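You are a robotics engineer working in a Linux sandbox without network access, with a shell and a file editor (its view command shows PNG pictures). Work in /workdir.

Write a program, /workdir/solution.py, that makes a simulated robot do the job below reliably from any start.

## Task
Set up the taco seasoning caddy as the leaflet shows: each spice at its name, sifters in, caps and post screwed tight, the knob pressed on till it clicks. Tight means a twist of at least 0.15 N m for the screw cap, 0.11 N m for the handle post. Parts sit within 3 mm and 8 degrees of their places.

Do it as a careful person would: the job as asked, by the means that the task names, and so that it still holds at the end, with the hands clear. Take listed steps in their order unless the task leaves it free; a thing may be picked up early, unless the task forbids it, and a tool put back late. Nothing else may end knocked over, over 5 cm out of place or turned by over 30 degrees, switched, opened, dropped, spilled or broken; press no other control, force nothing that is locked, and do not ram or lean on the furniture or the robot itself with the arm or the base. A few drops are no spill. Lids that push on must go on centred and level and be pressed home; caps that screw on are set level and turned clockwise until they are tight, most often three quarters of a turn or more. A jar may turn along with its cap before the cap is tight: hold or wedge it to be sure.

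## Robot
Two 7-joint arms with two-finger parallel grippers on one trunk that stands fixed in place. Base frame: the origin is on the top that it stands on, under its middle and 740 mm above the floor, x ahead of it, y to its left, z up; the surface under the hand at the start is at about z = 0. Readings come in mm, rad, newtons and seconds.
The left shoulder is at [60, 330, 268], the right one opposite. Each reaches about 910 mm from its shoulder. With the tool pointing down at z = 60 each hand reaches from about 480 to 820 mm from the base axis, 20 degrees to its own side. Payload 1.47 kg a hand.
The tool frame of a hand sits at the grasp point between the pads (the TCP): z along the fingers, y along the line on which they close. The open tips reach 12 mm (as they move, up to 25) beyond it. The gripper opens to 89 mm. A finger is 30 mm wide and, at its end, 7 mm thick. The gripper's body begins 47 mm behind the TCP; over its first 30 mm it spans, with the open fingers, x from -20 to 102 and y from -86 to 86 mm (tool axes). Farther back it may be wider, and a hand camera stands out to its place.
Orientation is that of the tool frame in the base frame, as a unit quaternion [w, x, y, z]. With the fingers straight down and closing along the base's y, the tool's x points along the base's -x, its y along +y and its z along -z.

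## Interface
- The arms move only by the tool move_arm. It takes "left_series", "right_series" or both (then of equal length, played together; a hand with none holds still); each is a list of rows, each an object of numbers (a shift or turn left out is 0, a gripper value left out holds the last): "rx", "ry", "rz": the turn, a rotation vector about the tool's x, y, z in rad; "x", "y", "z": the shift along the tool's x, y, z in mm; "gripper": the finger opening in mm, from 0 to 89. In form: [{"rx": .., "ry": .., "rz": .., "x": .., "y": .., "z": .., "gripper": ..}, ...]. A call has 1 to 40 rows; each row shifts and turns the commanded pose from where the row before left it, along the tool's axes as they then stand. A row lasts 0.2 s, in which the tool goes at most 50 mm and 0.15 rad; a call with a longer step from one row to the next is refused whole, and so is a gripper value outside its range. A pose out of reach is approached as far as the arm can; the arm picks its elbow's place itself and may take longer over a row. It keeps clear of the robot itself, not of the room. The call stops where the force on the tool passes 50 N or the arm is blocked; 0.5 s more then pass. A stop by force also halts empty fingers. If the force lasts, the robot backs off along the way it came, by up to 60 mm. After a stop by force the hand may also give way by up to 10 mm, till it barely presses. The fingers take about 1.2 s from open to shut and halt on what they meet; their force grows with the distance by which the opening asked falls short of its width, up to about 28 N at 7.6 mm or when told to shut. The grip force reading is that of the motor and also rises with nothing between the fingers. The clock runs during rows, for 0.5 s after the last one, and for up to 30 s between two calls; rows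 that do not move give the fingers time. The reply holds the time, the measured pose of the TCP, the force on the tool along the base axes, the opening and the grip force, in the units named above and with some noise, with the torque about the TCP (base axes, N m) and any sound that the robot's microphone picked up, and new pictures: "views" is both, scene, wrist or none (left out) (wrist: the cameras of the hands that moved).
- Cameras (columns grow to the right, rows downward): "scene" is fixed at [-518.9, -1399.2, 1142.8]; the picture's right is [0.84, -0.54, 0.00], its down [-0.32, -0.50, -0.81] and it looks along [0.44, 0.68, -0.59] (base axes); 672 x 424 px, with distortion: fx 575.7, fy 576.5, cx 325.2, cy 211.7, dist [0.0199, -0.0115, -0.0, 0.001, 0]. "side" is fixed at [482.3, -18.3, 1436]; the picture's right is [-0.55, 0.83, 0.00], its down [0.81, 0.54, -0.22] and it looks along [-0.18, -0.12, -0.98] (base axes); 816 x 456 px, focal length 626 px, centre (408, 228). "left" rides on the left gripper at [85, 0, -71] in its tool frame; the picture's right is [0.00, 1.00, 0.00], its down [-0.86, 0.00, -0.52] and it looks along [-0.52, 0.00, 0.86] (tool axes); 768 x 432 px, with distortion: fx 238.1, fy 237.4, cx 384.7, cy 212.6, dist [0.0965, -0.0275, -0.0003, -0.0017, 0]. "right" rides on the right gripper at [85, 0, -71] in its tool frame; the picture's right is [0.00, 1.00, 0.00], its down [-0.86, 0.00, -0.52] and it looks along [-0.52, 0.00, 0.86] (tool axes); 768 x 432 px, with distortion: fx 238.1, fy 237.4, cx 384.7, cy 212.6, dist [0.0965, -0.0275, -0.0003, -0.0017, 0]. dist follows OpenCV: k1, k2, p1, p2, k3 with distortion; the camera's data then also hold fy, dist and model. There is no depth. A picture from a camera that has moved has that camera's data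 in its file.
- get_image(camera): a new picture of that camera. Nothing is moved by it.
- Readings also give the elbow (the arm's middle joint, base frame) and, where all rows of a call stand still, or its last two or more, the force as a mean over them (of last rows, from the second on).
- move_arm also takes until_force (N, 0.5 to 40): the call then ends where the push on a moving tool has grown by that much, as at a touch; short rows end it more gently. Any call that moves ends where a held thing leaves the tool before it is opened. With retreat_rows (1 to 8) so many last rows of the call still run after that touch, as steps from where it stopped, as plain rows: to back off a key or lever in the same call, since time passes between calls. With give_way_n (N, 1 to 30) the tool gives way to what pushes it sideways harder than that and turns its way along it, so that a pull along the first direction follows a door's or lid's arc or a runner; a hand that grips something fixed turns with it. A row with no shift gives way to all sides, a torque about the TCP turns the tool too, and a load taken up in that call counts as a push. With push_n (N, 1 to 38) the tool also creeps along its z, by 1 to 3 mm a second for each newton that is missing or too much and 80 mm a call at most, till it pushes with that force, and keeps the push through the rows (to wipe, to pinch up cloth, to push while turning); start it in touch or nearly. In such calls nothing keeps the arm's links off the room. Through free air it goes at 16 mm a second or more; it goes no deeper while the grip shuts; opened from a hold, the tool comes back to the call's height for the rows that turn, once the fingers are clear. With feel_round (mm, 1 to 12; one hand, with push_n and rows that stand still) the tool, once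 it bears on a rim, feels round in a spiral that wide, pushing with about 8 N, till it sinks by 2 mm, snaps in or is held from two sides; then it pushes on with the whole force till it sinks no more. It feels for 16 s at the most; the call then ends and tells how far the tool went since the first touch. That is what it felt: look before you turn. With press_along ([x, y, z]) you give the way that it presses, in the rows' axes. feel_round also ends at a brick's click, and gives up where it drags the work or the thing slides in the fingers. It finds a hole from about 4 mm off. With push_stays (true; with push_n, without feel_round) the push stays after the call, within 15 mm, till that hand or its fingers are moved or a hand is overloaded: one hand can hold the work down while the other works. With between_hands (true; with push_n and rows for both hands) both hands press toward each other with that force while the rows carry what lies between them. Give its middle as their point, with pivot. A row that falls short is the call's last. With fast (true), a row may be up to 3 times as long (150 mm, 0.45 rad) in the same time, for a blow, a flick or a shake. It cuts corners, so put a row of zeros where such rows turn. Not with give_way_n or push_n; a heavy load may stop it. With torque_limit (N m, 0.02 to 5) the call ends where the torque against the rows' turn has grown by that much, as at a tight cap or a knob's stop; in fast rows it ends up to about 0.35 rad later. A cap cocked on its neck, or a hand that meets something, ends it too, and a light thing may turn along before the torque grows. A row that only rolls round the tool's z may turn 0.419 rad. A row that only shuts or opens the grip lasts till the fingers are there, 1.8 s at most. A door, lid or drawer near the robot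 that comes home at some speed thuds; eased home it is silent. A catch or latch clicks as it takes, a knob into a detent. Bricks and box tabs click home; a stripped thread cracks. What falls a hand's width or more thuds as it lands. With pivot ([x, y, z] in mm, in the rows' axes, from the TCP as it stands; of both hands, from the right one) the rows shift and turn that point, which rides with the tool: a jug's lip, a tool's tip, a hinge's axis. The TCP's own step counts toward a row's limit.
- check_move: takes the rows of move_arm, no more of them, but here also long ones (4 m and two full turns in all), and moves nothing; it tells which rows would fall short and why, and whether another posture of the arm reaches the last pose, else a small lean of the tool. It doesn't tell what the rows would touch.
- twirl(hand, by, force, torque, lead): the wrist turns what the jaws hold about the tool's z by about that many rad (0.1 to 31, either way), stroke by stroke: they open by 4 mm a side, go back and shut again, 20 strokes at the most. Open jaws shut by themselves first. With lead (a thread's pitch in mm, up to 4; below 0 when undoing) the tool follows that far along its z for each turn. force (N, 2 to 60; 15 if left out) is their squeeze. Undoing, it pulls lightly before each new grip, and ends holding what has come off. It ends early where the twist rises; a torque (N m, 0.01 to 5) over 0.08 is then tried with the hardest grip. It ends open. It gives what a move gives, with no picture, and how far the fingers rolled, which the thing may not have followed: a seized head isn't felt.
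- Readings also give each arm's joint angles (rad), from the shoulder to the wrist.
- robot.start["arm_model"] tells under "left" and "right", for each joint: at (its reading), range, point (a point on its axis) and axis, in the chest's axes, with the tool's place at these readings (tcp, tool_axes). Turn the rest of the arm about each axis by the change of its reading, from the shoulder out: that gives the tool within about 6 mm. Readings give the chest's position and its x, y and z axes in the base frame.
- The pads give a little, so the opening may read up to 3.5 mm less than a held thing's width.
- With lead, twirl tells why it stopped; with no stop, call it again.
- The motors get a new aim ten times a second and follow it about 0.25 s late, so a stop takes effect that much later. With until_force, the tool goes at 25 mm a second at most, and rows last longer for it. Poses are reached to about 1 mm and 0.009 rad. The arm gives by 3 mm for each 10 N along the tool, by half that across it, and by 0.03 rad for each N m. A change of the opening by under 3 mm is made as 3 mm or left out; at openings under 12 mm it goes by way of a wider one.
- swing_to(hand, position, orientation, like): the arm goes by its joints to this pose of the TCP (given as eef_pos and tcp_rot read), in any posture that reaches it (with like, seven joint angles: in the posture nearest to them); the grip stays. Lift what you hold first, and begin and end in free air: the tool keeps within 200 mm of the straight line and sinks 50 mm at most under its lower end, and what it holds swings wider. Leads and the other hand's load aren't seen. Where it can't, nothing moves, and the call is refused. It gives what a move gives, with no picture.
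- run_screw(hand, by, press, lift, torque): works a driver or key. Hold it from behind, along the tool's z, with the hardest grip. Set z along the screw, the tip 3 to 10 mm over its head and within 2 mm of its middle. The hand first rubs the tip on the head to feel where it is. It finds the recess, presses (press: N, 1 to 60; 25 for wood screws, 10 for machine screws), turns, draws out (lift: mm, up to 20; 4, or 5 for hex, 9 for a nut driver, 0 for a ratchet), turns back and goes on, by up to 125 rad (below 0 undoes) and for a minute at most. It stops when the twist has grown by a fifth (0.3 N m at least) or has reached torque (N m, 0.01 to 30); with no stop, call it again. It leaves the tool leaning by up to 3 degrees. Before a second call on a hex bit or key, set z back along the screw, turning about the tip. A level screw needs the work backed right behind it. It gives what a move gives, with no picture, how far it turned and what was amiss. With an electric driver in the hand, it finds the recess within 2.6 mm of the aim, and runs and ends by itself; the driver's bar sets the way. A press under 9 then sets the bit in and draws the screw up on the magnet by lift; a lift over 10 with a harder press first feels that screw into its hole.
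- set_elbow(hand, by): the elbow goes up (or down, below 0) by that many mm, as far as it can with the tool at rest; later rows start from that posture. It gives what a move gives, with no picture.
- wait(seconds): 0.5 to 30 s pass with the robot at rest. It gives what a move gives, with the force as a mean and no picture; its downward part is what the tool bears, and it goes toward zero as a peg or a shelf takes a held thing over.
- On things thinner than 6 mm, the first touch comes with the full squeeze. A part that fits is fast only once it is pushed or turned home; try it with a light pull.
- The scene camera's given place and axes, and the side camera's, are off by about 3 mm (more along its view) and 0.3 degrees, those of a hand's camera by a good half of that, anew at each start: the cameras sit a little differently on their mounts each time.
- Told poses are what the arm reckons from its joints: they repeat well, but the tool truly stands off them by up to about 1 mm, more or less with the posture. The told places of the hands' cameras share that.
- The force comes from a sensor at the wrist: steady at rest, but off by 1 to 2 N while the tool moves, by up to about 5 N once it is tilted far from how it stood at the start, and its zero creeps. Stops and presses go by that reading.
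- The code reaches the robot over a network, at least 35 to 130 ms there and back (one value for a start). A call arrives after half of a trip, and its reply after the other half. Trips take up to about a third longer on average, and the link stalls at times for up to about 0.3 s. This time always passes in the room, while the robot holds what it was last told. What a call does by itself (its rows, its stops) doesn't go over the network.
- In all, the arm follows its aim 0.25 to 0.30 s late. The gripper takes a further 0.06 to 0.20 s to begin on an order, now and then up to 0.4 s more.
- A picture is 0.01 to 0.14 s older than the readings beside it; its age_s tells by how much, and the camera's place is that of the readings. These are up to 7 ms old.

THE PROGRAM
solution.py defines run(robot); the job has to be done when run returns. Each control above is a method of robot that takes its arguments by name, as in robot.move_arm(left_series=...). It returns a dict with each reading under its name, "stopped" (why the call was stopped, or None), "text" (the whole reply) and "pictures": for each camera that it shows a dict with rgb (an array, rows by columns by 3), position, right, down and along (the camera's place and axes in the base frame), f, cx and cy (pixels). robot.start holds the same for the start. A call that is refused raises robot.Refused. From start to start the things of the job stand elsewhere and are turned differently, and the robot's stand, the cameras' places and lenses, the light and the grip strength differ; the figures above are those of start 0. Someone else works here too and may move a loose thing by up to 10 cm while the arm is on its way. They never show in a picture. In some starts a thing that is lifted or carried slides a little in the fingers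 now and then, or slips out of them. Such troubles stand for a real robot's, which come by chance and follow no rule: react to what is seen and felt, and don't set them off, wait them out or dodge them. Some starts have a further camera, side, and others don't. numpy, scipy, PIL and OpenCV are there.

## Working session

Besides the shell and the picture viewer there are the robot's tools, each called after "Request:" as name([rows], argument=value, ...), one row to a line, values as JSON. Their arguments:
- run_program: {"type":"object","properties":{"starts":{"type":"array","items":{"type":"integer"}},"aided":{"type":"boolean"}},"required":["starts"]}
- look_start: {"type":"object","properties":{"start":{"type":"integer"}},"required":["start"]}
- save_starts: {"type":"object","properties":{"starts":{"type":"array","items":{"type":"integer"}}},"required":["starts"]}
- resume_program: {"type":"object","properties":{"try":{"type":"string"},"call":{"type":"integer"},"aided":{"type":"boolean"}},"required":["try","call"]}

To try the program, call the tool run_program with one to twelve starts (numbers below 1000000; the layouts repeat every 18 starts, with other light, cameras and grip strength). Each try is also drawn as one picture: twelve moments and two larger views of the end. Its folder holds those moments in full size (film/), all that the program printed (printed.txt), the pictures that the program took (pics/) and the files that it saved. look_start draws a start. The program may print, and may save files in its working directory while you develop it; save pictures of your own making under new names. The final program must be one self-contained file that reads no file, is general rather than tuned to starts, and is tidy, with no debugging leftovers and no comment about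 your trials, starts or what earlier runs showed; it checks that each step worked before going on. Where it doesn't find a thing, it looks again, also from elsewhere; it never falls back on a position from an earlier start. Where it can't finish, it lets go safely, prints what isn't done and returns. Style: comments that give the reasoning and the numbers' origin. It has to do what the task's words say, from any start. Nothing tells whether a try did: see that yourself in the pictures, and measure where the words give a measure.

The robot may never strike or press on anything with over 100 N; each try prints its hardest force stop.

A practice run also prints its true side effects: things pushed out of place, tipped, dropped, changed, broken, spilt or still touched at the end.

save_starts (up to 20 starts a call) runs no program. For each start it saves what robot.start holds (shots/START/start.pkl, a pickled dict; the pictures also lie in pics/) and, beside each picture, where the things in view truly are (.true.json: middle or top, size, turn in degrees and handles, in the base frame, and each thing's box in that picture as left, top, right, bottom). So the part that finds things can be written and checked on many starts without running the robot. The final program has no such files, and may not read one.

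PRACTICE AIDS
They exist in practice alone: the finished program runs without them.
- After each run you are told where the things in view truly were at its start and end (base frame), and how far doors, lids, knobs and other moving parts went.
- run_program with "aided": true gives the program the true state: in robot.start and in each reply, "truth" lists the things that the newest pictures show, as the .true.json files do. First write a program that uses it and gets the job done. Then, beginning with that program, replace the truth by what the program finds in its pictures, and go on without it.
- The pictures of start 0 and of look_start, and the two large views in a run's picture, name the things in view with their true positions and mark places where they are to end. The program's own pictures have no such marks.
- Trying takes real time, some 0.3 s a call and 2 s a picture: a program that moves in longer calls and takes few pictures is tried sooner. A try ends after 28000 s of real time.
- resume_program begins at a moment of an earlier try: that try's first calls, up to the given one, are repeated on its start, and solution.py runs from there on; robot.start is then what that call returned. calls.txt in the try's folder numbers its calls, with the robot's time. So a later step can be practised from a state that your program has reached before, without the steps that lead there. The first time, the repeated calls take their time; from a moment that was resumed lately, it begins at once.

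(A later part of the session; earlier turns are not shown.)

```bash
cd /workdir && ls && wc -l src/*.py && cat build.sh && cat dev.py
```

```text
base.py
build.sh
dev.py
exp.py
fit0.py
geo.py
kin.py
lg.sh
mont.py
pics
pk.py
runs
shots
sol.py
solution.py
src
start0
summ.py
summ.txt
t0.py
t1.py
t2.py
t3.py
t4.py
t5.py
t6.py
t7.py
t8.py
t9.py
tj.py
tl.py
tmp
   88 src/00_head.py
   36 src/10_edges.py
   85 src/15_models.py
  200 src/20_shot.py
  169 src/30_find.py
  163 src/40_arm.py
  124 src/50_room.py
  209 src/60_plan.py
  161 src/70_look.py
  260 src/80_work.py
  147 src/90_job.py
 1642 total
#!/bin/bash
# ./build.sh -> sol.py ; ./build.sh dev -> solution.py with logging ; ./build.sh final -> clean solution.py
cd /workdir; cat src/[0-9]*.py > sol.py
[ "$1" = dev ] && cat sol.py dev.py > solution.py
[ "$1" = final ] && cp sol.py solution.py
python3 -c "import sol" && python3 -m pyflakes sol.py 2>/dev/null; true


# ================================================================ DEV ONLY
import sys, time, pickle, traceback, os, functools
_real_run = run
_st = dict(n=0, truth=None, job=None, t=0, pics=0)
np.set_printoptions(suppress=True, linewidth=220, precision=1)
def L(*a): print(f"[{_st['n']} {_st['t']:.0f}s]", *a, flush=True)
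class _Logged:
    def __init__(s, r): s.r = r; s.start = r.start; s.Refused = r.Refused
    def __getattr__(s, name):
        def f(**kw):
            _st['n'] += 1
            try: rep = getattr(s.r, name)(**kw)
            except s.r.Refused as e:
                L('REFUSED', name, e, kw.get('position'), kw.get('like')); raise
            if name == 'get_image':
                _st['truth'] = rep.get('truth'); _st['pics'] += 1
                h = kw['camera']; p = dict(rep['pictures'][h]); p['rgb'] = cv2.imencode('.png', p['rgb'], [cv2.IMWRITE_PNG_COMPRESSION, 1])[1]
                job = _st['job']; arm = job.left if h == 'left' else job.right
                p.update(solids=[[q.__dict__ for q in l] for l in (job.room.fixed, job.room.mats)], leaflet=job.room.leaflet, joints=arm.joints, hand=h, tool=arm.tool, opening=arm.opening, truth=rep.get('truth'), mount=arm.camera.mount, wood=arm.camera.wood, caddy=job.room.caddy,
                         held=arm.held and (arm.held[0].name, arm.held[1]), parts=[(q.kind.name, q.name, q.T, q in job.room.mounted) for q in job.room.parts])
                pickle.dump(p, open(f"s{_st['n']:04d}.pkl", 'wb'))
                return rep
            _st['t'] = rep['t']
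            h = kw.get('hand') or ('left' if 'left_series' in kw else 'right')
            extra = [l for l in rep['text'].split('\n') if not l.startswith(('t:', 'left_', 'right_', 'chest', 'left joints', 'right joints'))]
            extra = ' '.join(extra).replace("the force on the tool changed by as much as was asked; the commanded pose now lies on the row's line, as far along as the tool got", 'TOUCH')
            opts = {k: v for k, v in kw.items() if k not in ('left_series', 'right_series', 'hand', 'position', 'orientation', 'like')}
            n = len(kw.get(h + '_series', []))
            L('   .', h[0], name[:5], n or '', opts or '', rep[h + '_eef_pos'], 'F', rep[h + '_wrist_force'], 'w', rep[h + '_gripper_width'], 'j3,7', rep[h + '_joint angles'][2::4], extra)
            return rep
        return f
def _near(part):
    key = {'shaker': 'shaker', 'sifter': 'sifter', 'cap': 'cap', 'post': 'post'}.get(part.kind.name)
    c = [t for t in (_st['truth'] or []) if key and key in t['name']]
    if not c: return ''
    t = min(c, key=lambda t: norm(part.centre - t['centre']))
    return f"err {part.centre - t['centre']} {t['name'].split()[0]} tilt {t['tilt']}"
def _hook(cls, name, after):
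    old = getattr(cls, name)
    def new(self, *a, **k):
        t0 = time.process_time()
        try: r = old(self, *a, **k)
        except Trouble as e:
            if not getattr(e, 'told', 0): L('TROUBLE in', name, e); e.told = 1
            raise
        dt = time.process_time() - t0
        msg = after(self, r, *a, **k)
        if msg: L(name, msg, f'({dt:.1f}s)' if dt > 1 else '')
        return r
    setattr(cls, name, new)
def _c(room): return f'{room.caddy[:2, 3].round(2).tolist()} {bearing(room.caddy[:, 0]) / DEG:.2f}'
def _plan(p): return None if p is None else f"at {p[0][:3, 3]} yaw {bearing(p[0][:, 0]) / DEG:.0f} slant {180 - tilt(p[0]) / DEG:.0f} play {p[1]} rest {None if p[2] is None else (p[2][:3, 3], round(tilt(p[2]) / DEG))}"
_hook(Scout, 'refit', lambda s, r, part, shots: f"{part.name} {part.centre} tilt {tilt(part.T) / DEG:.1f} q {part.quality:.2f} last {support(part.kind.model, part.T[None], shots[-1:])[0][0]:.2f} {_near(part)}"
      + (f' tints {(part.tints(shots) * 100).round()}' if part.kind is SHAKER else ''))
_hook(Scout, 'follow_caddy', lambda s, r, shots: f"{r} {_c(s.room)} q {support(CADDY, s.room.caddy[None], shots)[0][0]:.2f}")
_hook(Scout, 'calibrate', lambda s, r, arm: f"{arm.name} {_c(s.room)} q {support(CADDY, s.room.caddy[None], r)[0][0]:.2f} {arm.camera.mount[:3, 3]}")
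_hook(Scout, 'take_stock', lambda s, r, shots, kinds, sides: ' '.join(f"{p.name[:4]}{p.centre.round().astype(int).tolist()}/{tilt(p.T) / DEG:.0f}/r{p.rating:.0f}".replace(' ', '') for p in s.room.parts if p.kind in kinds and p not in s.room.mounted) + '.')
_hook(Job, 'choose', lambda s, r, *a: f"== {r[0].name}: {r[1].name} {r[1].centre} {r[2].name} {_plan(r[3])}" if r else 'NONE')
_hook(Worker, 'take_hold', lambda s, r, part: f"{part.name} foot {s.arm.held[1][:3, 3]} lean {lean_of(s.arm.held[1]) / DEG:.1f}")
_hook(Worker, 'check_slide', lambda s, r, shot: f"foot {s.arm.held[1][:3, 3]} q {support(s.arm.held[0].kind.model, s.arm.held[0].T[None], [shot])[0][0]:.2f} {_near(s.arm.held[0])}")
_hook(Worker, 'insert', lambda s, r, slot: f"{slot.kind.name} foot at {s.foot() - slot.seats(slot.kind.rest)[0][:3, 3]}")
_old_best = best_fit
def best_fit(kind, seeds, shots, *a, **k):
    p = _old_best(kind, seeds, shots, *a, **k)
    f = sys._getframe(1)
    if f.f_code.co_name == 'sitting':
        L('seat', f.f_back.f_code.co_name, f.f_back.f_back.f_code.co_name, kind.name, 'off', (p.T - f.f_locals['there'])[:3, 3], f'tilt {tilt(p.T) / DEG:.1f} q {p.quality:.2f} rating {p.rating:.1f} n {len(shots)}', _near(p))
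    return p
for _n in ('pick', 'press', 'screw', 'carry', 'inspect', 'fasten', 'free_hand'): _hook(Worker, _n, lambda *a, **k: None)
for _n in ('look_again', 'advance', 'survey', 'search_all', 'leave'): _hook(Job, _n, lambda *a, **k: None)
_old_read = read_pockets
def read_pockets(c, shots):
    r = _old_read(c, shots); L('read_pockets', [round(bearing((c @ POCKETS[k])[:, 0]) / DEG / 36) % 10 for k in r[0].values()] == [5, 9, 7, 1, 3], round(r[1], 2)); return r
_old_init = Job.__init__
def _init(self, robot): _st['job'] = self; _old_init(self, robot)
Job.__init__ = _init
def run(robot):
    out = sys.stdout; sys.stdout = open('log.txt', 'w'); t0 = time.time()
    try: _real_run(_Logged(robot))
    except BaseException: traceback.print_exc(file=sys.stdout)
    L('END', f'cpu {time.process_time():.0f} real {time.time() - t0:.0f} pics {_st["pics"]}')
    sys.stdout.flush(); sys.stdout = out
    lines = open('log.txt').read().split('\n')
    print(' | '.join(l[:90] for l in lines[-3:]), 'troubles', sum('TROUBLE' in l for l in lines))

if os.path.exists('/workdir/devexp.py'): exec(open('/workdir/devexp.py').read())
```

```bash
cd /workdir && cat src/80_work.py src/90_job.py
```

```text
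# ---------------------------------------------------------------- handling the parts

class Slot:
    """A place on the caddy that takes one part."""

    def __init__(self, room, kind, name, place, below=None):
        self.room, self.kind, self.name, self.place, self.below = room, kind, name, place, below
        self.part, self.done, self.tries = None, False, 0

    def seats(self, height):
        """The poses of a part in this slot with its foot at that height, one for each spin."""
        T = self.room.caddy @ self.place
        return [pose((*T[:2, 3], height), T[:3, :3] @ about_z(spin * DEG)) for spin in range(0, 360, 90 if self.kind.square else 15)]

    @property
    def beside(self):
        """The parts that this one goes onto."""
        return [self.below.part] + self.below.beside if self.below else []

    def fill(self, part, height):
        self.part, part.T = part, self.seats(height)[0]
        self.room.mounted[part] = np.linalg.inv(self.room.caddy) @ part.T
        if part not in self.room.parts:
            self.room.parts.append(part)

    def empty(self):
        self.room.mounted.pop(self.part, None)
        self.part = None


def squared(kind, grasp):
    """Shutting the fingers centres a part between the pads and turns it square to them."""
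    axis, across = unit(grasp[:3, 2] * (1, 0, 1)), np.array([0, 1, 0])
    pinch = apply(grasp, kind.pinch * UP) * (1, 0, 1)
    return pose(pinch - kind.pinch * axis, np.c_[np.cross(across, axis), across, axis])


class Worker:
    """The steps that touch a part. Each raises Trouble if it did not work."""

    def __init__(self, arm, room, scout, planner):
        self.arm, self.room, self.scout, self.planner = arm, room, scout, planner
        self.came_from = None       # the tool's pose at the last pick

    def plan(self, part, slot, near=None):
        return self.planner.grasp(self.arm, part, slot.seats(part.kind.rest), slot.beside, near)

    def pick(self, part, slot, plan):
        """Looks at the part from close by, grasps and lifts it. Returns the planned put-down, if any."""
        arm, scout, kind = self.arm, self.scout, part.kind
        for _ in range(3):
            T, play, rest = plan
            hover = backed(T, approach(kind))
            high = scout.lifted(arm, hover)
            # The first picture is taken from 80 mm aside: two lines of sight fix the height.
            aside = [shifted(high, about_z(bearing(T[:, 0]))[:, :2] @ (-50, way * 60)) for way in (-1, 1)]
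            aside.sort(key=lambda A: abs(norm(A[:2, 3] - arm.base) - 380))
            shots = scout.visit(arm, aside + [high], 1)
            if not shots:
                raise Trouble(f'the hand cannot get over the {part.name}')
            arm.move(high, hover, opening=kind.width + play)
            shots.append(arm.look())
            scout.refit(part, shots)
            plan = self.plan(part, slot, T)
            if plan is None:
                raise Trouble(f'there is no way to grasp the {part.name}')
            if norm(turn_vector(plan[0][:3, :3] @ T[:3, :3].T)) < 0.4:
                break
        else:
            raise Trouble(f'the pose of the {part.name} is unclear')
        T, play, rest = plan
        arm.move(backed(T, approach(kind) - 10), opening=kind.width + play)
        self.reach_in(T, part)
        scout.refit(part, shots + [arm.look()])
        self.take_hold(part)
        self.came_from = T
        arm.move(shifted(arm.aim, 25 * UP), step=12)
        return rest

    def reach_in(self, T, part):
        if self.arm.feel((T - self.arm.aim)[:3, 3], 5):
            raise Trouble(f'the fingers met something on their way to the {part.name}')

    def take_hold(self, part):
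        arm = self.arm
        arm.grip(0)
        if abs(arm.opening - part.kind.width) > 3.5:
            raise Trouble(f'the fingers shut to {arm.opening:.0f} mm, which is not the width of the {part.name}')
        arm.held = part, squared(part.kind, np.linalg.inv(arm.tool) @ part.T)

    def foot(self):
        return (self.arm.tool @ self.arm.held[1])[:3, 3]

    def carry(self, goals):
        """Takes the held part to the first of these tool poses that can be reached."""
        part, grasp = self.arm.held
        balls = np.vstack([hand_balls(part.kind.width), held_balls(part, grasp)])
        for goal in goals[:6]:
            way = self.planner.route(self.arm, goal, balls, self.room.things([part]) + self.room.ground())
            if way:
                return self.arm.move(*way)
        raise Trouble(f'there is no free way for the {part.name}')

    def check_slide(self, shot):
        """A carried part may have slid down between the pads."""
        arm = self.arm
        part, grasp = arm.held
        T = arm.tool @ grasp
        fits = np.array([fit(part.kind.model, shifted(T, -d * UP), [shot], (0, 0, 3))[0] for d in (0, 3, 6, 9)])
        mean = support(part.kind.model, np.array([*fits, T]), [shot])[0]
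        best = fits[mean[:-1].argmax()]
        if T[2, 3] - best[2, 3] > 1.5 and mean.max() > 1.15 * mean[-1]:
            T = best
        arm.held, part.T = (part, np.linalg.inv(arm.tool) @ T), T

    def let_go(self):
        arm = self.arm
        part, grasp = arm.held
        part.T, arm.held = arm.tool @ grasp, None
        arm.grip(part.kind.width + 9)
        arm.move(backed(arm.aim, approach(part.kind)), step=15)

    def lay_down(self, *rests):
        """Sets the held part on the table."""
        self.carry([shifted(T, 20 * UP) for T in rests if T is not None])
        self.arm.feel(-28 * UP, 3)
        self.let_go()

    def free_hand(self):
        """Puts down what the hand holds, if anything, and draws it back."""
        arm = self.arm
        if arm.held:
            arm.move(shifted(arm.aim, 20 * UP), step=10)
            self.lay_down(self.planner.put_down(arm, *arm.held), self.came_from)
        elif arm.aim[2, 3] < SAFE:
            arm.grip(min(89, arm.opening + 6))
            arm.move(backed(arm.aim, 50), step=15)

    def insert(self, slot):
        """Brings the held part over its slot and feels it in."""
        arm, kind = self.arm, slot.kind
        goals = self.planner.settings(arm, *arm.held, slot.seats(kind.rest), slot.beside, gap=-2)
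        self.carry([shifted(T, (kind.rim + 14 - kind.rest) * UP) for T in goals])
        shot = arm.look()
        self.check_slide(shot)
        if not self.scout.follow_caddy([shot]):
            raise Trouble('the caddy is not where it was')
        part, grasp = arm.held
        seat = max(slot.seats(kind.rim + 8), key=lambda T: T[:3, 0] @ part.T[:3, 0])
        arm.heard = ''
        # Feeling round finds a hole from 3 mm off; the ring of further tries widens that to 6.
        for offset in np.vstack([np.zeros(2), circle(3.5, 5)]):
            arm.move(shifted(seat @ np.linalg.inv(grasp), (*offset, 0)), step=5)
            arm.feel((kind.rest - kind.rim - 12) * UP, 6 if kind is SHAKER else 4)
            # A cap passes the sifter first and the neck next, and may catch on each.
            last = np.inf
            while kind.rest + kind.slack < self.foot()[2] < last - 1.5:
                last = self.foot()[2]
                arm.play([{}] * 3, push_n=8, feel_round=3)
                arm.ease(8)
            if self.foot()[2] <= kind.rest + kind.slack:
                return
            arm.move(shifted(arm.aim, (kind.rim + 5 - self.foot()[2]) * UP), step=5)
        raise Trouble(f'the {part.name} does not go in')

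    def start_thread(self, torque):
        """Turns the held part clockwise about its own axis as far as the wrist goes, pressing lightly."""
        arm = self.arm
        axis = pose(self.foot())
        angles = np.arange(0.14, 2.2 - np.sign(arm.axes[0, 2]) * arm.joints[6], 0.14)
        turned = [axis @ pose(R=about_z(-a)) @ np.linalg.inv(axis) @ arm.aim for a in angles]
        arm.play(arm.rows(turned, 30)[:40], push_n=6, torque_limit=torque)
        arm.aim = arm.tool

    def tool_over(self, slot, height, opening, roll):
        """A pose straight above the slot, with the last joint as near to that angle as the room allows."""
        rated = []
        for seat in slot.seats(height):
            T = pointing(seat[:3, 3], bearing(seat[:, 0]))
            joints = self.arm.solve(T)
            if joints is not None:
                least = clearance(hand_balls(opening), T, self.room.things([slot.part, *slot.beside]))[0]
                rated.append((abs(joints[6] - roll) + max(0, 6 - least), T))
        if not rated:
            raise Trouble(f'the {slot.name} is out of reach')
        return min(rated, key=lambda r: r[0])[1]

    def press(self, slot):
        """Presses a sifter or the knob home with the fingertips, 14 mm apart."""
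        arm, kind = self.arm, slot.kind
        T = self.tool_over(slot, kind.home + kind.height + finger_reach(14), 14, arm.joints[6])

        def is_home():
            return 'snap' in arm.heard if kind is KNOB else arm.tool[2, 3] < T[2, 3] + 1.2

        self.scout.travel(arm, shifted(T, 45 * UP))
        arm.move(shifted(T, 15 * UP), step=6, opening=14)
        if not arm.feel(-20 * UP, 4):
            raise Trouble(f'the {slot.name} is not to be felt')
        # The arm bends outwards under the load; giving way sideways keeps that from tipping the work.
        arm.play([{}] * 12, push_n=38, give_way_n=2)
        if not is_home():
            arm.play([{'z': 1}] * 4 + [{}] * 3)     # 7 N more, still under the robot's stop at 50
        home = is_home()
        arm.ease(38)
        arm.move(shifted(arm.aim, 45 * UP), step=8, opening=50)
        if not home:
            raise Trouble(f'the {slot.name} has not gone home')

    def screw(self, slot):
        """Grasps a cap or the post straight from above and turns it till it is tight."""
        arm, kind, part = self.arm, slot.kind, slot.part
        T = self.tool_over(slot, part.T[2, 3] + kind.pinch + finger_reach(kind.width) - kind.depth, kind.width + 12,
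                           -2 * np.sign(arm.axes[0, 2]))
        self.scout.travel(arm, backed(T, approach(kind)))
        arm.grip(kind.width + 12)
        self.reach_in(T, part)
        self.take_hold(part)
        if kind is CAP:
            self.start_thread(kind.torque)
        arm.held = None
        reply = arm.call('twirl', hand=arm.name, by=25, force=20, torque=kind.torque, lead=kind.lead)
        arm.aim = arm.tool
        arm.move(backed(arm.aim, approach(kind)), step=15)
        if 'rose to the torque' not in reply['text']:
            raise Trouble(f'the {slot.name} did not come tight')

    def sitting(self, slot, shots):
        """The part that the pictures show sitting straight in the slot, or None."""
        kind = slot.kind
        self.scout.follow_caddy(shots)
        there = slot.seats(kind.rest)[0]
        for shot in shots:
            shot.hide(self.room.blinds([p for p in self.room.parts if p.kind is kind and norm((p.T - there)[:3, 3]) < 20]))
        found = best_fit(kind, [slot.seats(z)[0] for z in {kind.rest, kind.home}], shots, lean=0.05)
        off = (found.T - there)[:3, 3]
        seen = found.quality > 0.8 * kind.clear and found.rating > 4.5
        return found if seen and norm(off[:2]) < 3 and off[2] < kind.slack + 1 and tilt(found.T) < 6 * DEG else None

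    def inspect(self, slot):
        """Looks at the slot from where the hand is, and once more from another side."""
        arm, point = self.arm, apply(slot.seats(slot.kind.rest)[0], slot.kind.middle)
        turned = wrap(bearing(arm.aim[:, 0]) - bearing(point[:2] - arm.base)) / DEG
        angles = sorted((-100, -50, 0, 50, 100), key=lambda a: abs(abs(a - turned) - 90))
        found = self.sitting(slot, [arm.look()] + self.scout.views(arm, point, angles, 1))
        if found is None:
            raise Trouble(f'the {slot.name} does not sit right')
        return found.T[2, 3]

    def fasten(self, slot):
        kind = slot.kind
        if kind in (SIFTER, KNOB):
            self.press(slot)
        elif kind in (CAP, POST):
            self.screw(slot)
            if self.inspect(slot) > kind.home + 2.5:
                raise Trouble(f'the {slot.name} binds before it is down')
        slot.fill(slot.part, kind.home)
        slot.done = True

# ---------------------------------------------------------------- the job

class Job:
    def __init__(self, robot):
        readings = dict(robot.start)
        self.left, self.right = self.arms = [Arm(robot, name, readings) for name in ('left', 'right')]
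        self.room = Room(self.arms)
        self.scout, planner = Scout(self.room), Planner(self.room)
        self.workers = {arm: Worker(arm, self.room, self.scout, planner) for arm in self.arms}
        self.kinds = {self.left: (SHAKER, POST), self.right: (SIFTER, CAP, KNOB)}   # what lies on each side
        self.slots = []
        self.arm, self.slot = self.left, None       # the ones at work

    def use(self, arm):
        """Only one arm is over the table at a time."""
        if arm is not self.arm:
            self.scout.park(self.arm)
            self.arm = arm
        return self.workers[arm]

    def survey(self):
        scout, room, scans = self.scout, self.room, {}
        for arm in sorted(self.arms, key=lambda a: a.side * a.aim[1, 3]):
            arm.move(pointing((340, arm.side * 450, 280), bearing(arm.aim[:, 0])))
        for arm in self.arms:
            self.use(arm)
            scans[arm] = scout.scan(arm)
            learn_wood(arm.camera, scans[arm])
        scout.find_furniture(scans[self.left] + scans[self.right])
        close = []
        for arm in self.arms[::-1]:
            self.use(arm)
            close += scout.calibrate(arm)
        pockets, _ = read_pockets(room.caddy, close)
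        for spice, k in pockets.items():
            shaker = Slot(room, SHAKER, spice, POCKETS[k])
            sifter = Slot(room, SIFTER, 'sifter of ' + spice, POCKETS[k], shaker)
            self.slots += [shaker, sifter, Slot(room, CAP, 'cap of ' + spice, POCKETS[k], sifter)]
        post = Slot(room, POST, 'post', np.eye(4))
        self.slots += [post, Slot(room, KNOB, 'knob', np.eye(4), post)]
        for arm in self.arms:
            scout.take_stock(scans[arm], self.kinds[arm], [arm.side])

    def todo(self, kind):
        return sorted((s for s in self.slots if s.kind is kind and not s.done), key=lambda s: s.tries)

    def choose(self, kind):
        """The next slot, its part, the arm and a grasp. What gave trouble, tilts or lies comes last."""
        slots = self.todo(kind)
        loose = [p for p in self.room.parts if p.kind is kind and p not in self.room.mounted]
        pairs = [(s, p) for s in slots for p in loose if p.name == s.name] if kind is SHAKER else [(slots[0], p) for p in loose]
        pairs.sort(key=lambda sp: (sp[0].tries, tilt(sp[1].T) > 0.1, tilt(sp[1].T) > 0.8))
        for arm in sorted(self.arms, key=lambda a: kind not in self.kinds[a]):
            for slot, part in pairs:
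                # An arm works on its own side and on the caddy, never under the other arm.
                if arm.side * (part.centre[1] - self.room.caddy[1, 3]) > -150:
                    plan = self.workers[arm].plan(part, slot)
                    if plan:
                        return slot, part, arm, plan
        return None

    def advance(self, kind):
        """Gets one more part of this kind into its slot and fastens it."""
        slot = next((s for s in self.todo(kind) if s.part), None)
        if slot is None:
            choice = self.choose(kind)
            if choice is None:
                self.search_all(kind)
                choice = self.choose(kind)
            if choice is None:
                self.todo(kind)[0].tries += 3
                raise Trouble(f'no {kind.name} is to be found or grasped')
            slot, part, arm, plan = choice
        self.slot = slot
        slot.tries += 1
        if slot.part is None:
            worker = self.use(arm)
            rest = worker.pick(part, slot, plan)
            if rest is not None:
                worker.lay_down(rest)
                raise Trouble(f'the {part.name} was set down for a better grasp')
            worker.insert(slot)
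            if kind is POST:
                worker.start_thread(kind.torque)
            worker.let_go()
            slot.fill(part, worker.inspect(slot))
        self.workers[self.arm].fasten(slot)

    def look_again(self):
        """After any trouble: empties the hand, sees what the slot holds, and where all loose parts are."""
        arm, scout, slot = self.arm, self.scout, self.slot
        worker = self.workers[arm]
        worker.free_hand()
        shots = scout.views(arm, arm.tool[:3, 3] * (1, 1, 0)) + scout.scan(arm)
        scout.refind_caddy(shots)
        if slot and not slot.done:
            close = scout.views(arm, apply(slot.seats(slot.kind.rest)[0], slot.kind.middle))
            found = worker.sitting(slot, close)
            slot.empty()
            if found:
                found.name = slot.name if slot.kind is SHAKER else found.name
                slot.fill(found, found.T[2, 3])
            shots += close
        scout.take_stock(shots, self.kinds[arm], [arm.side])

    def search_all(self, kind):
        """Looks over the whole table with both hands, from other places than before."""
        shots = []
        for arm in sorted(self.arms, key=lambda a: a is not self.arm):
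            self.use(arm)
            shots += self.scout.scan(arm, 230) + self.scout.scan(arm, 450)
            shots += self.scout.views(arm, self.room.caddy[:3, 3] + 100 * UP, (-100, 0, 100))
        self.scout.take_stock(shots, [kind], [1, -1])

    def run(self):
        """The leaflet's order: shakers, sifters, caps, post, knob."""
        self.survey()
        for kind in KINDS:
            upset = False
            while self.todo(kind):
                try:
                    if upset:
                        self.look_again()
                    upset = False
                    self.advance(kind)
                except Trouble as trouble:
                    self.todo(kind)[-1].tries += upset
                    if self.todo(kind)[-1].tries > 8:
                        raise
                    print(f'{trouble}; looking again')
                    upset = True

    def leave(self):
        self.workers[self.arm].free_hand()
        self.scout.park(self.arm)


def run(robot):
    job = Job(robot)
    for step in (job.run, job.leave):
        try:
            step()
        except Trouble as trouble:
            print(f'Stopped: {trouble}')
    missing = [slot.name for slot in job.slots if not slot.done] if job.slots else ['everything']
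    print('Not done: ' + ', '.join(missing) if missing else 'The caddy is set up.')
```

```bash
cd /workdir && cat src/00_head.py src/10_edges.py src/15_models.py src/20_shot.py
```

```text
"""Sets up the taco seasoning caddy.

Lengths are in mm, angles in rad (unless written in degrees), forces in N, all in the base frame.
"""
import itertools

import cv2
import numpy as np
from PIL import Image, ImageDraw, ImageFont
from scipy.optimize import linear_sum_assignment
from scipy.spatial.transform import Rotation

UP = np.array([0.0, 0.0, 1.0])
DEG = np.pi / 180


# ---------------------------------------------------------------- geometry

def turn(vector):
    """The rotation matrix (or stack of them) for a rotation vector."""
    return Rotation.from_rotvec(np.array(vector, float)).as_matrix()


def turn_vector(matrix):
    return Rotation.from_matrix(matrix).as_rotvec()


def about_z(angle):
    return turn(np.multiply.outer(angle, UP))


def norm(v):
    return np.linalg.norm(v, axis=-1)


def unit(v):
    return v / np.maximum(norm(v), 1e-9)[..., None]


def wrap(angle):
    return (angle + np.pi) % (2 * np.pi) - np.pi


def bearing(v):
    return np.arctan2(v[1], v[0])


def pose(p=(0, 0, 0), R=np.eye(3)):
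    """A 4 x 4 pose."""
    T = np.eye(4)
    T[:3, :3], T[:3, 3] = R, p
    return T


def apply(T, points):
    return np.asarray(points) @ T[:3, :3].T + T[:3, 3]


def shifted(T, by):
    return pose(T[:3, 3] + by, T[:3, :3])


def tilt(T):
    """The angle between a pose's z and the vertical."""
    return np.arccos(np.clip(T[2, 2], -1, 1))


def grid(*axes):
    return np.stack(np.meshgrid(*axes, indexing='ij'), -1).reshape(-1, len(axes))


def circle(radius, n=24, centre=(0, 0)):
    a = np.arange(n) * 2 * np.pi / n
    return radius * np.c_[np.cos(a), np.sin(a)] + centre


def oblong(half_x, half_y, radius=0.0, n=1):
    """A counter-clockwise rectangle; each corner is rounded with n straight pieces."""
    corners = []
    for k, (sx, sy) in enumerate(((1, 1), (-1, 1), (-1, -1), (1, -1))):
        a = (k + np.linspace(0, 1, n + 1 if radius else 1)) * np.pi / 2
        corners.append(np.c_[sx * (half_x - radius) + radius * np.cos(a), sy * (half_y - radius) + radius * np.sin(a)])
    return np.vstack(corners)


def at_height(outline, z):
    return np.c_[outline, np.full(len(outline), z)]


# ---------------------------------------------------------------- edge models
# A model is a table with a row for each short piece of edge: its middle (0:3), its direction times
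# its length (3:6), the normals of the faces to its left (6:9) and right (9:12), and then how it
# looks: weight and contrast as an outline (12, 13) and as an inner edge (14, 15). Contrast is +1
# where the thing (or the left face) is the darker side, -1 where it is the lighter, 0 if unknown.

def pieces(start, end, left, right, looks, spacing):
    rows = []
    for a, b, l, r in zip(*np.broadcast_arrays(start, end, left, right)):
        n = max(1, round(norm(b - a) / spacing))
        rows += [np.r_[a + (b - a) * (i + 0.5) / n, (b - a) / n, l, r, looks] for i in range(n)]
    return np.array(rows)


def prism(outline, bottom, top, tone=0, weights=(1, 1, 1), inner=(0, 0, 0), spacing=7):
    """The edges of an upright prism; weights and inner go with its (bottom rim, sides, top rim)."""
    low, high = at_height(outline, bottom), at_height(outline, top)
    out = np.cross(unit(np.roll(low, -1, 0) - low), UP)
    ends = ((low, np.roll(low, -1, 0), out, -UP), (low, high, np.roll(out, 1, 0), out),
            (high, np.roll(high, -1, 0), UP, out))
    return np.vstack([pieces(*e, (w, tone, i, 0), spacing) for e, w, i in zip(ends, weights, inner) if w or i])


def marking(outline, z, tone, weight=1.0, spacing=7):
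    """The border of a darker (+1) or lighter (-1) patch on a face that looks up."""
    p = at_height(outline, z)
    return pieces(p, np.roll(p, -1, 0), UP, UP, (0, 0, weight, tone), spacing)


def placed(model, T):
    rows = model.copy()
    rows[:, :12] = (model[:, :12].reshape(-1, 3) @ T[:3, :3].T).reshape(-1, 12)
    rows[:, :3] += T[:3, 3]
    return rows


# ---------------------------------------------------------------- the things (measured on the product)
# A part's frame has its origin in the middle of its foot, z up its axis. The caddy's origin lies on
# the table under its stud, x towards a pocket.

FLOOR = 22.0            # height of the pockets' floor
MAT = 7.0               # thickness of the two mats
POCKETS = [pose(R=about_z(k * 72 * DEG)) @ pose((66, 0, FLOOR)) for k in range(5)]


def caddy_model():
    pocket = np.vstack([prism(oblong(24.8, 24.8, 6.5, 2), 0, 16, 1, (1, 0, 1), spacing=12),
                        prism(oblong(21.8, 21.8, 4, 2)[::-1], 0, 16, 1, (1, 0, 1), spacing=12),
                        marking(oblong(8, 29) + (36, 0), 0, -1, spacing=12)])
    return np.vstack([placed(pocket, T) for T in POCKETS] + [marking(circle(115, 48), FLOOR, 0, 0.5, 20)])


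def jar_model():
    """Clear glass: what shows is the body as far up as the spice goes, the mouth and the four labels."""
    label = marking(oblong(14.15, 6.6), 21.0, -1, 2, 5)
    on_face = pose((0, 0, 40.2), turn((90 * DEG, 0, 0)))
    return np.vstack([prism(oblong(20.5, 20.5, 6, 2), 0.3, 57.5, 0, (1, 1, 0), (0.3, 0, 0)), marking(circle(15.2, 16), 82.5, 0, 0.5),
                      prism(oblong(19.6, 19.6, 4, 2), 0, 57.5, 0, (0, 0, 0.7), (0, 0, 0.7))]
                     + [placed(label, pose(R=about_z(k * 90 * DEG)) @ on_face) for k in range(4)])


def jar_skin():
    """The spice shows from above, and on each side below the label."""
    side = grid((19,), (-8, 8), (14, 24), (1,), (0,), (0,)).reshape(-1, 3)
    return np.vstack([grid((-8, 0, 8), (-8, 0, 8), (56,), (0,), (0,), (1,))]
                     + [(side @ about_z(k * 90 * DEG)).reshape(-1, 6) for k in range(4)])


def underside(radius, z, tone):
    """A ring on a face that looks down."""
    return placed(marking(circle(radius, 20), -z, tone), FLIPPED)


class Kind:
    """One kind of part.

    Its looks: model; tints, its colours as Shot.tint gives them; skin, the points at which to read
    them, each with the way it faces (zero: any way); clear, the least edge support of a true find.
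    Its grasp: width between the pads; pinch, the height on it that they close on; depth, how far
    the tips go past that; lean, the most the tool may lean against its axis when it is put in.
    Its seat, as heights of its foot over the table: rim, where it stops if it misses; rest, where
    it stops if it goes in, give or take slack; home, where it ends.
    Its thread: lead, and torque, 1.6 times the task's, which covers the sensor's error."""

    def __init__(self, name, count, outline, height, skin, tints, **more):
        self.name, self.count, self.outline, self.height, self.tints = name, count, outline, height, np.array(tints)
        self.radius, self.square = outline[:, 0].max(), name == 'shaker'
        self.skin = np.pad(skin, ((0, 0), (0, 6 - skin.shape[1])))
        self.hull = np.vstack([at_height(outline, 0), at_height(outline, height)])
        self.middle = np.array([0, 0, height / 2])
        self.__dict__.update(more)


FLIPPED = pose(R=turn((np.pi, 0, 0)))
CADDY = caddy_model()
# The leaflet is a tent card, 418 wide; its face rises 300 mm at 60 degrees from its foot, the origin.
LEAFLET_HULL = np.array([(x, y, z) for y in (-209, 209) for x, z in ((0, 0), (150, 260), (195, 0))], float)
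LEAFLET = placed(marking(oblong(150, 209) + (150, 0), 0, -1, spacing=15), pose(R=turn((0, -60 * DEG, 0))))
MATS = ((130, 115), (135, 115))         # half sizes of the white mat and the blue one
SPICES = dict(CHILLI=(-0.57, 0.72, 0.26), PAPRIKA=(-0.37, 0.44, 0.68), CUMIN=(-0.49, 0.02, 0.15),
              GARLIC=(0.41, -0.21, -0.43), OREGANO=(-0.31, -0.37, 0.09))

SHAKER = Kind('shaker', 5, oblong(21, 21, 5), 82, jar_skin(), list(SPICES.values()), model=jar_model(), clear=0.18,
              width=42, pinch=48, depth=10, lean=40 * DEG, rim=38, rest=22, home=22, slack=3)
SIFTER = Kind('sifter', 5, circle(17.2, 12), 13.5, at_height(circle(13, 9), 11), [(0.65, -0.25, -0.68)],
              model=np.vstack([prism(circle(17.25), 7.5, 13.7, -1, (0.7, 0.7, 1), (0, 0, 0.5)),
                               marking(circle(1.75, 6), 13.7, 1), underside(14, 0, 0), underside(12, 0, 1)]), clear=0.36,
              width=33.5, pinch=10, depth=5, lean=40 * DEG, rim=104, rest=100.5, home=96.5, slack=2)
CAP = Kind('cap', 5, circle(21.5, 12), 23, at_height(circle(11, 9), 12), [(-1.3, -0.2, -0.59)],
           model=np.vstack([prism(circle(21.4), 0.3, 23, 1, inner=(0, 0, 0.3)), underside(18.5, 0, 1)]), clear=0.36,
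           width=42.5, pinch=13, depth=7, lean=45 * DEG, rim=108, rest=95.7, home=90, slack=3, torque=0.25, lead=3)
POST = Kind('post', 1, circle(11, 12), 137, grid((0,), (0,), np.linspace(20, 115, 9)), [(-0.27, 0.05, 0.41)],
            model=np.vstack([prism(circle(10.9, 16), 0.5, 126.5, 0, (2, 1, 1), spacing=14),
                             prism(circle(4.8, 12), 127, 136.5, 0, (0, 1, 1), (0, 0, 1))]), clear=0.3,
            width=22, pinch=100, depth=17, lean=50 * DEG, rim=36.4, rest=26, home=22, slack=3, torque=0.18, lead=1.25)
KNOB = Kind('knob', 1, circle(18, 12), 24, at_height(circle(10, 9), 12), [(-0.62, 0.99, 0.55)],
            model=np.vstack([prism(circle(18), 0, 24, 0), underside(5, 0, 1)]), clear=0.36,
            width=36, pinch=13, depth=6, lean=40 * DEG, rim=159, rest=148.2, home=147, slack=3)
KINDS = (SHAKER, SIFTER, CAP, POST, KNOB)


# ---------------------------------------------------------------- pictures and model fitting

def sample(image, uv):
    """Bilinear look-up at any array of pixel positions; zero outside the picture."""
    flat = np.float32(uv).reshape(-1, 2)
    rows = -(-len(flat) // 1024)
    padded = np.resize(flat, (rows, 1024, 2)) if rows > 1 else flat[None]
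    out = cv2.remap(image, padded, None, cv2.INTER_LINEAR)
    return out.reshape(-1, *image.shape[2:])[:len(flat)].reshape(*uv.shape[:-1], *image.shape[2:])


def finger_reach(opening):
    """How far the tips stand beyond the TCP: 12 mm when open, more as their 55 mm links swing in."""
    return np.sqrt(55.0 ** 2 - (opening / 2 - 9.0) ** 2) - 30.0


class Camera:
    """What is learnt about one hand camera: how it really sits on its mount, and its colour cast."""

    def __init__(self):
        self.mount = np.eye(4)
        self.wood = None


class Shot:
    """One undistorted picture of a hand camera, with its edge maps."""

    def __init__(self, picture, camera, tool, opening):
        self.camera, self.tool = camera, tool
        self.f = np.array([picture['f'], picture.get('fy', picture['f'])], np.float32)
        self.centre = np.array([picture['cx'], picture['cy']], np.float32)
        K = np.array([[self.f[0], 0, self.centre[0]], [0, self.f[1], self.centre[1]], [0, 0, 1.0]])
        size = picture['rgb'].shape[1::-1]
        maps = cv2.initUndistortRectifyMap(K, np.array(picture.get('dist', [0] * 5), float), None, K, size, cv2.CV_32FC1)
        self.rgb = cv2.remap(picture['rgb'], *maps, cv2.INTER_CUBIC, borderMode=cv2.BORDER_REPLICATE)
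        R = Rotation.from_matrix([picture['right'], picture['down'], picture['along']]).as_matrix()
        self.told = pose(-R @ np.array(picture['position'], float), R)
        self.soft = cv2.GaussianBlur(self.rgb, (0, 0), 1.2)
        self.levels = self.edge_maps()
        self.clear = self.beside_gripper(opening) & (maps[0] > 2) & (maps[0] < size[0] - 3) \
            & (maps[1] > 2) & (maps[1] < size[1] - 3)
        self.hide([])

    @property
    def view(self):
        """Takes base coordinates to camera coordinates."""
        return self.camera.mount @ self.told

    @property
    def eye(self):
        return np.linalg.inv(self.view)[:3, 3]

    def pixels(self, points):
        q = apply(self.view, points)
        return q[..., :2] / np.maximum(q[..., 2:], 1) * self.f + self.centre

    def edge_maps(self):
        """Per pixel: the brightness gradient, and the colour gradient with its angle doubled (which
        drops its sign). Both are divided by their neighbourhood's strongest, so that faint and strong
        edges count alike whatever the exposure. Three coarser levels serve the wide searches."""
        smooth = cv2.GaussianBlur(np.float32(self.rgb), (0, 0), 0.8)
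        # Shadows change brightness and not hue, so the two hue channels count more.
        mixed = cv2.transform(smooth, np.array([[0.33, 0.34, 0.33], [0.7, -0.7, 0], [0.3, 0.3, -0.6]]))
        gx, gy = (cv2.Sobel(mixed, -1, dx, 1 - dx, scale=0.125) for dx in (1, 0))
        total = np.ones((1, 3))
        cos2, sin2 = cv2.transform(gx * gx - gy * gy, total), cv2.transform(2 * gx * gy, total)
        strength = np.sqrt(cv2.magnitude(cos2, sin2)) + 1e-3
        # The floor is the grain and the wood's figure: 0.8 grey levels a pixel, plus 2.5 %.
        scale = cv2.blur(cv2.dilate(strength, np.ones((5, 5))) + 0.025 * mixed[..., 0], (3, 3)) + 0.8
        level = cv2.merge([gx[..., 0] / scale, gy[..., 0] / scale, cos2 / strength / scale, sin2 / strength / scale])
        levels = [np.int16(level * 1000)]
        for _ in range(3):
            level = cv2.pyrDown(level)
            # Thin edges fade as they spread; the gain brings them back to full strength.
            levels.append(np.int16(level * 1000 * 1.5 ** len(levels)))
        return levels

    def beside_gripper(self, opening):
        mask = np.ones(self.rgb.shape[:2], np.uint8)
        half, tip = opening / 2, finger_reach(opening)
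        finger = grid((-16, 16), (half - 0.5, half + 13), (tip + 1, tip - 50))
        links = grid((-13, 13), (half + 5, half + 26), (tip - 36, tip - 50))
        links = np.vstack([links, grid((-15, 15), (30, 58 + half / 2), (-50,))])
        body = grid((-20, 36), (-62, 62), (-47, -62))
        for points in (finger, finger * (1, -1, 1), links, links * (1, -1, 1), body):
            self.fill(mask, apply(self.tool, points), 0)
        return cv2.erode(mask, np.ones((9, 5))) > 0

    def fill(self, image, points, value):
        uv = np.int32(np.clip(self.pixels(points), -4000, 4000).round())
        cv2.fillConvexPoly(image, cv2.convexHull(uv), value)

    def hide(self, hulls):
        """Notes how far one can see at each pixel, given the corner points of things in the way."""
        depth = np.full(self.clear.shape, 5000, np.int16)
        far = [apply(self.view, h)[:, 2] for h in hulls]
        for i in np.argsort([-z.mean() for z in far]):
            if far[i].min() > 10:
                self.fill(depth, hulls[i], int(far[i].mean()))
        self.depth = depth * self.clear

    def in_field(self, points, radius):
        q = apply(self.view, points)
        return (np.abs(q[..., :2]) < q[..., 2:] * self.centre / self.f + 1.5 * radius).all(-1)

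    def sees(self, uv, depth):
        h, w = self.depth.shape
        u, v = np.clip(uv[..., 0], 0, w - 1).astype(int), np.clip(uv[..., 1], 0, h - 1).astype(int)
        return (depth > 20) & (depth < self.depth[v, u])

    def tint(self, points):
        """The colour at these points as (brightness, red over green, yellow over blue), in logarithms
        and relative to the table's wood, which takes out the exposure and the cast. NaN where hidden."""
        uv = self.pixels(points)
        f = np.log((sample(self.soft, uv) + 8.0) / (self.camera.wood + 8))
        f = f @ np.array([[1 / 3, 1, 0.5], [1 / 3, -1, 0.5], [1 / 3, 0, -1]])
        return np.where(self.sees(uv, apply(self.view, points)[..., 2])[..., None], f, np.nan)

    def project(self, model, T):
        """The model's pieces for a stack of model-to-camera poses: pixel, normal, weight, contrast."""
        model, R, t = np.float32(model), np.float32(T[:, :3, :3]), np.float32(T[:, None, :3, 3])
        eye = -(t @ R)[:, 0]
        left, right = (eye @ n.T > (n * model[:, :3]).sum(1) for n in (model[:, 6:9], model[:, 9:12]))
        q, d = model[:, :3] @ R.transpose(0, 2, 1) + t, model[:, 3:6] @ R.transpose(0, 2, 1)
        z = np.maximum(q[..., 2:], 1)
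        uv = q[..., :2] / z
        along = (d[..., :2] - uv * d[..., 2:]) * (self.f / z)
        length = np.hypot(along[..., 0], along[..., 1]) + 1e-6
        normal = np.stack([-along[..., 1] / length, along[..., 0] / length], -1)
        uv = uv * self.f + self.centre
        both = left & right
        weight = ((left ^ right) * model[:, 12] + both * model[:, 14]) * length * self.sees(uv, z[..., 0])
        return uv, normal, weight, (np.float32(left) - right) * model[:, 13] + both * model[:, 15]

    def response(self, uv, normal, contrast, level=0):
        """How well the picture shows such an edge there, from -1 to 1."""
        m = sample(self.levels[level], uv / 2 ** level) * np.float32(0.001)
        nx, ny = normal[..., 0], normal[..., 1]
        return np.where(contrast != 0, contrast * (m[..., 0] * nx + m[..., 1] * ny),
                        m[..., 2] * (nx * nx - ny * ny) + m[..., 3] * 2 * nx * ny)


def support(model, poses, shots, level=0):
    """For each pose: the mean response along the model's visible edges, and the root of their length
    in pixels. The first says how well it fits; the product of the two, how sure that is."""
    total, length = np.zeros(len(poses)), np.zeros(len(poses))
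    for shot in shots:
        T = shot.view @ poses
        near = np.flatnonzero(shot.in_field(poses[:, :3, 3], norm(model[:, :3]).max()))
        for i in np.array_split(near, len(near) // 600 + 1) if len(near) else []:
            uv, normal, weight, contrast = shot.project(model, T[i])
            total[i] += (weight * shot.response(uv, normal, contrast, level)).sum(1)
            length[i] += weight.sum(1)
    # 30 pixels of doubt keep a pose of which hardly anything shows from scoring well.
    return total / (length + 30), np.sqrt(length)


def fit(model, T, shots, spread, reaches=(4, 3, 2, 1.5, 1, 1), pivot=0.0, axes=np.eye(3)):
    """Pulls the model onto the nearest edges in the shots, by Gauss-Newton steps.

    spread says how far the pose may be off: 3 shifts, 3 turns (along the given axes, about the
    point at the height pivot on the model's z), and optionally 6 more for the camera's mount.
    A zero holds that freedom fast. reaches are the search ranges of the rounds, in pixels.
    Returns the pose and the change of the mount."""
    spread = np.r_[spread, np.zeros(12 - len(spread))]
    free = np.eye(12)[spread > 0] * spread[spread > 0, None]
    centre = apply(T, (0, 0, pivot))

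    def poses(x):
        d = x @ free
        moves, mounts = np.tile(np.eye(4), (2, len(d), 1, 1))
        moves[:, :3, :3], mounts[:, :3, :3] = turn(d[:, 3:6] @ axes.T), turn(d[:, 9:])
        moves[:, :3, 3], mounts[:, :3, 3] = centre - moves[:, :3, :3] @ centre + d[:, :3] @ axes.T, d[:, 6:9]
        return moves @ T, mounts

    x, nudge = np.zeros(len(free)), 0.02
    for reach in reaches:
        things, mounts = poses(x + nudge * np.eye(len(x) + 1, len(x), -1))
        offsets = np.float32(np.linspace(-1, 1, 17) * (1.5 * reach + 0.5))
        H, g = np.eye(len(x)), -x
        for shot in shots:
            uv, normal, weight, contrast = shot.project(model, mounts @ shot.view @ things)
            on = weight[0] > 0
            if not on.any():
                continue
            uv, normal, weight, contrast = uv[:, on], normal[0, on], weight[0, on], contrast[0, on]
            J = ((uv[1:] - uv[0]) * normal).sum(-1).T / nudge
            profile = shot.response(uv[0, :, None] + offsets[:, None] * normal[:, None], normal[:, None], contrast[:, None])
            rows = np.arange(len(profile))
            k = np.clip((profile * np.exp(-0.3 * (offsets / reach) ** 2)).argmax(1), 1, len(offsets) - 2)
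            a, b, c = profile[rows, k - 1], profile[rows, k], profile[rows, k + 1]
            miss = offsets[k] + (offsets[1] - offsets[0]) * np.clip((c - a) / np.maximum(4 * b - 2 * a - 2 * c, 1e-3), -1, 1)
            # One independent measure for each 10 pixels of clear edge, good to half the reach.
            w = 0.4 * weight * np.maximum(b - 0.1, 0) / (reach ** 2 + 2 * miss ** 2)
            H, g = H + J.T @ (J * w[:, None]), g + J.T @ (w * miss)
        x = x + np.linalg.solve(H, g)
    things, mounts = poses(x[None])
    return things[0], mounts[0]
```

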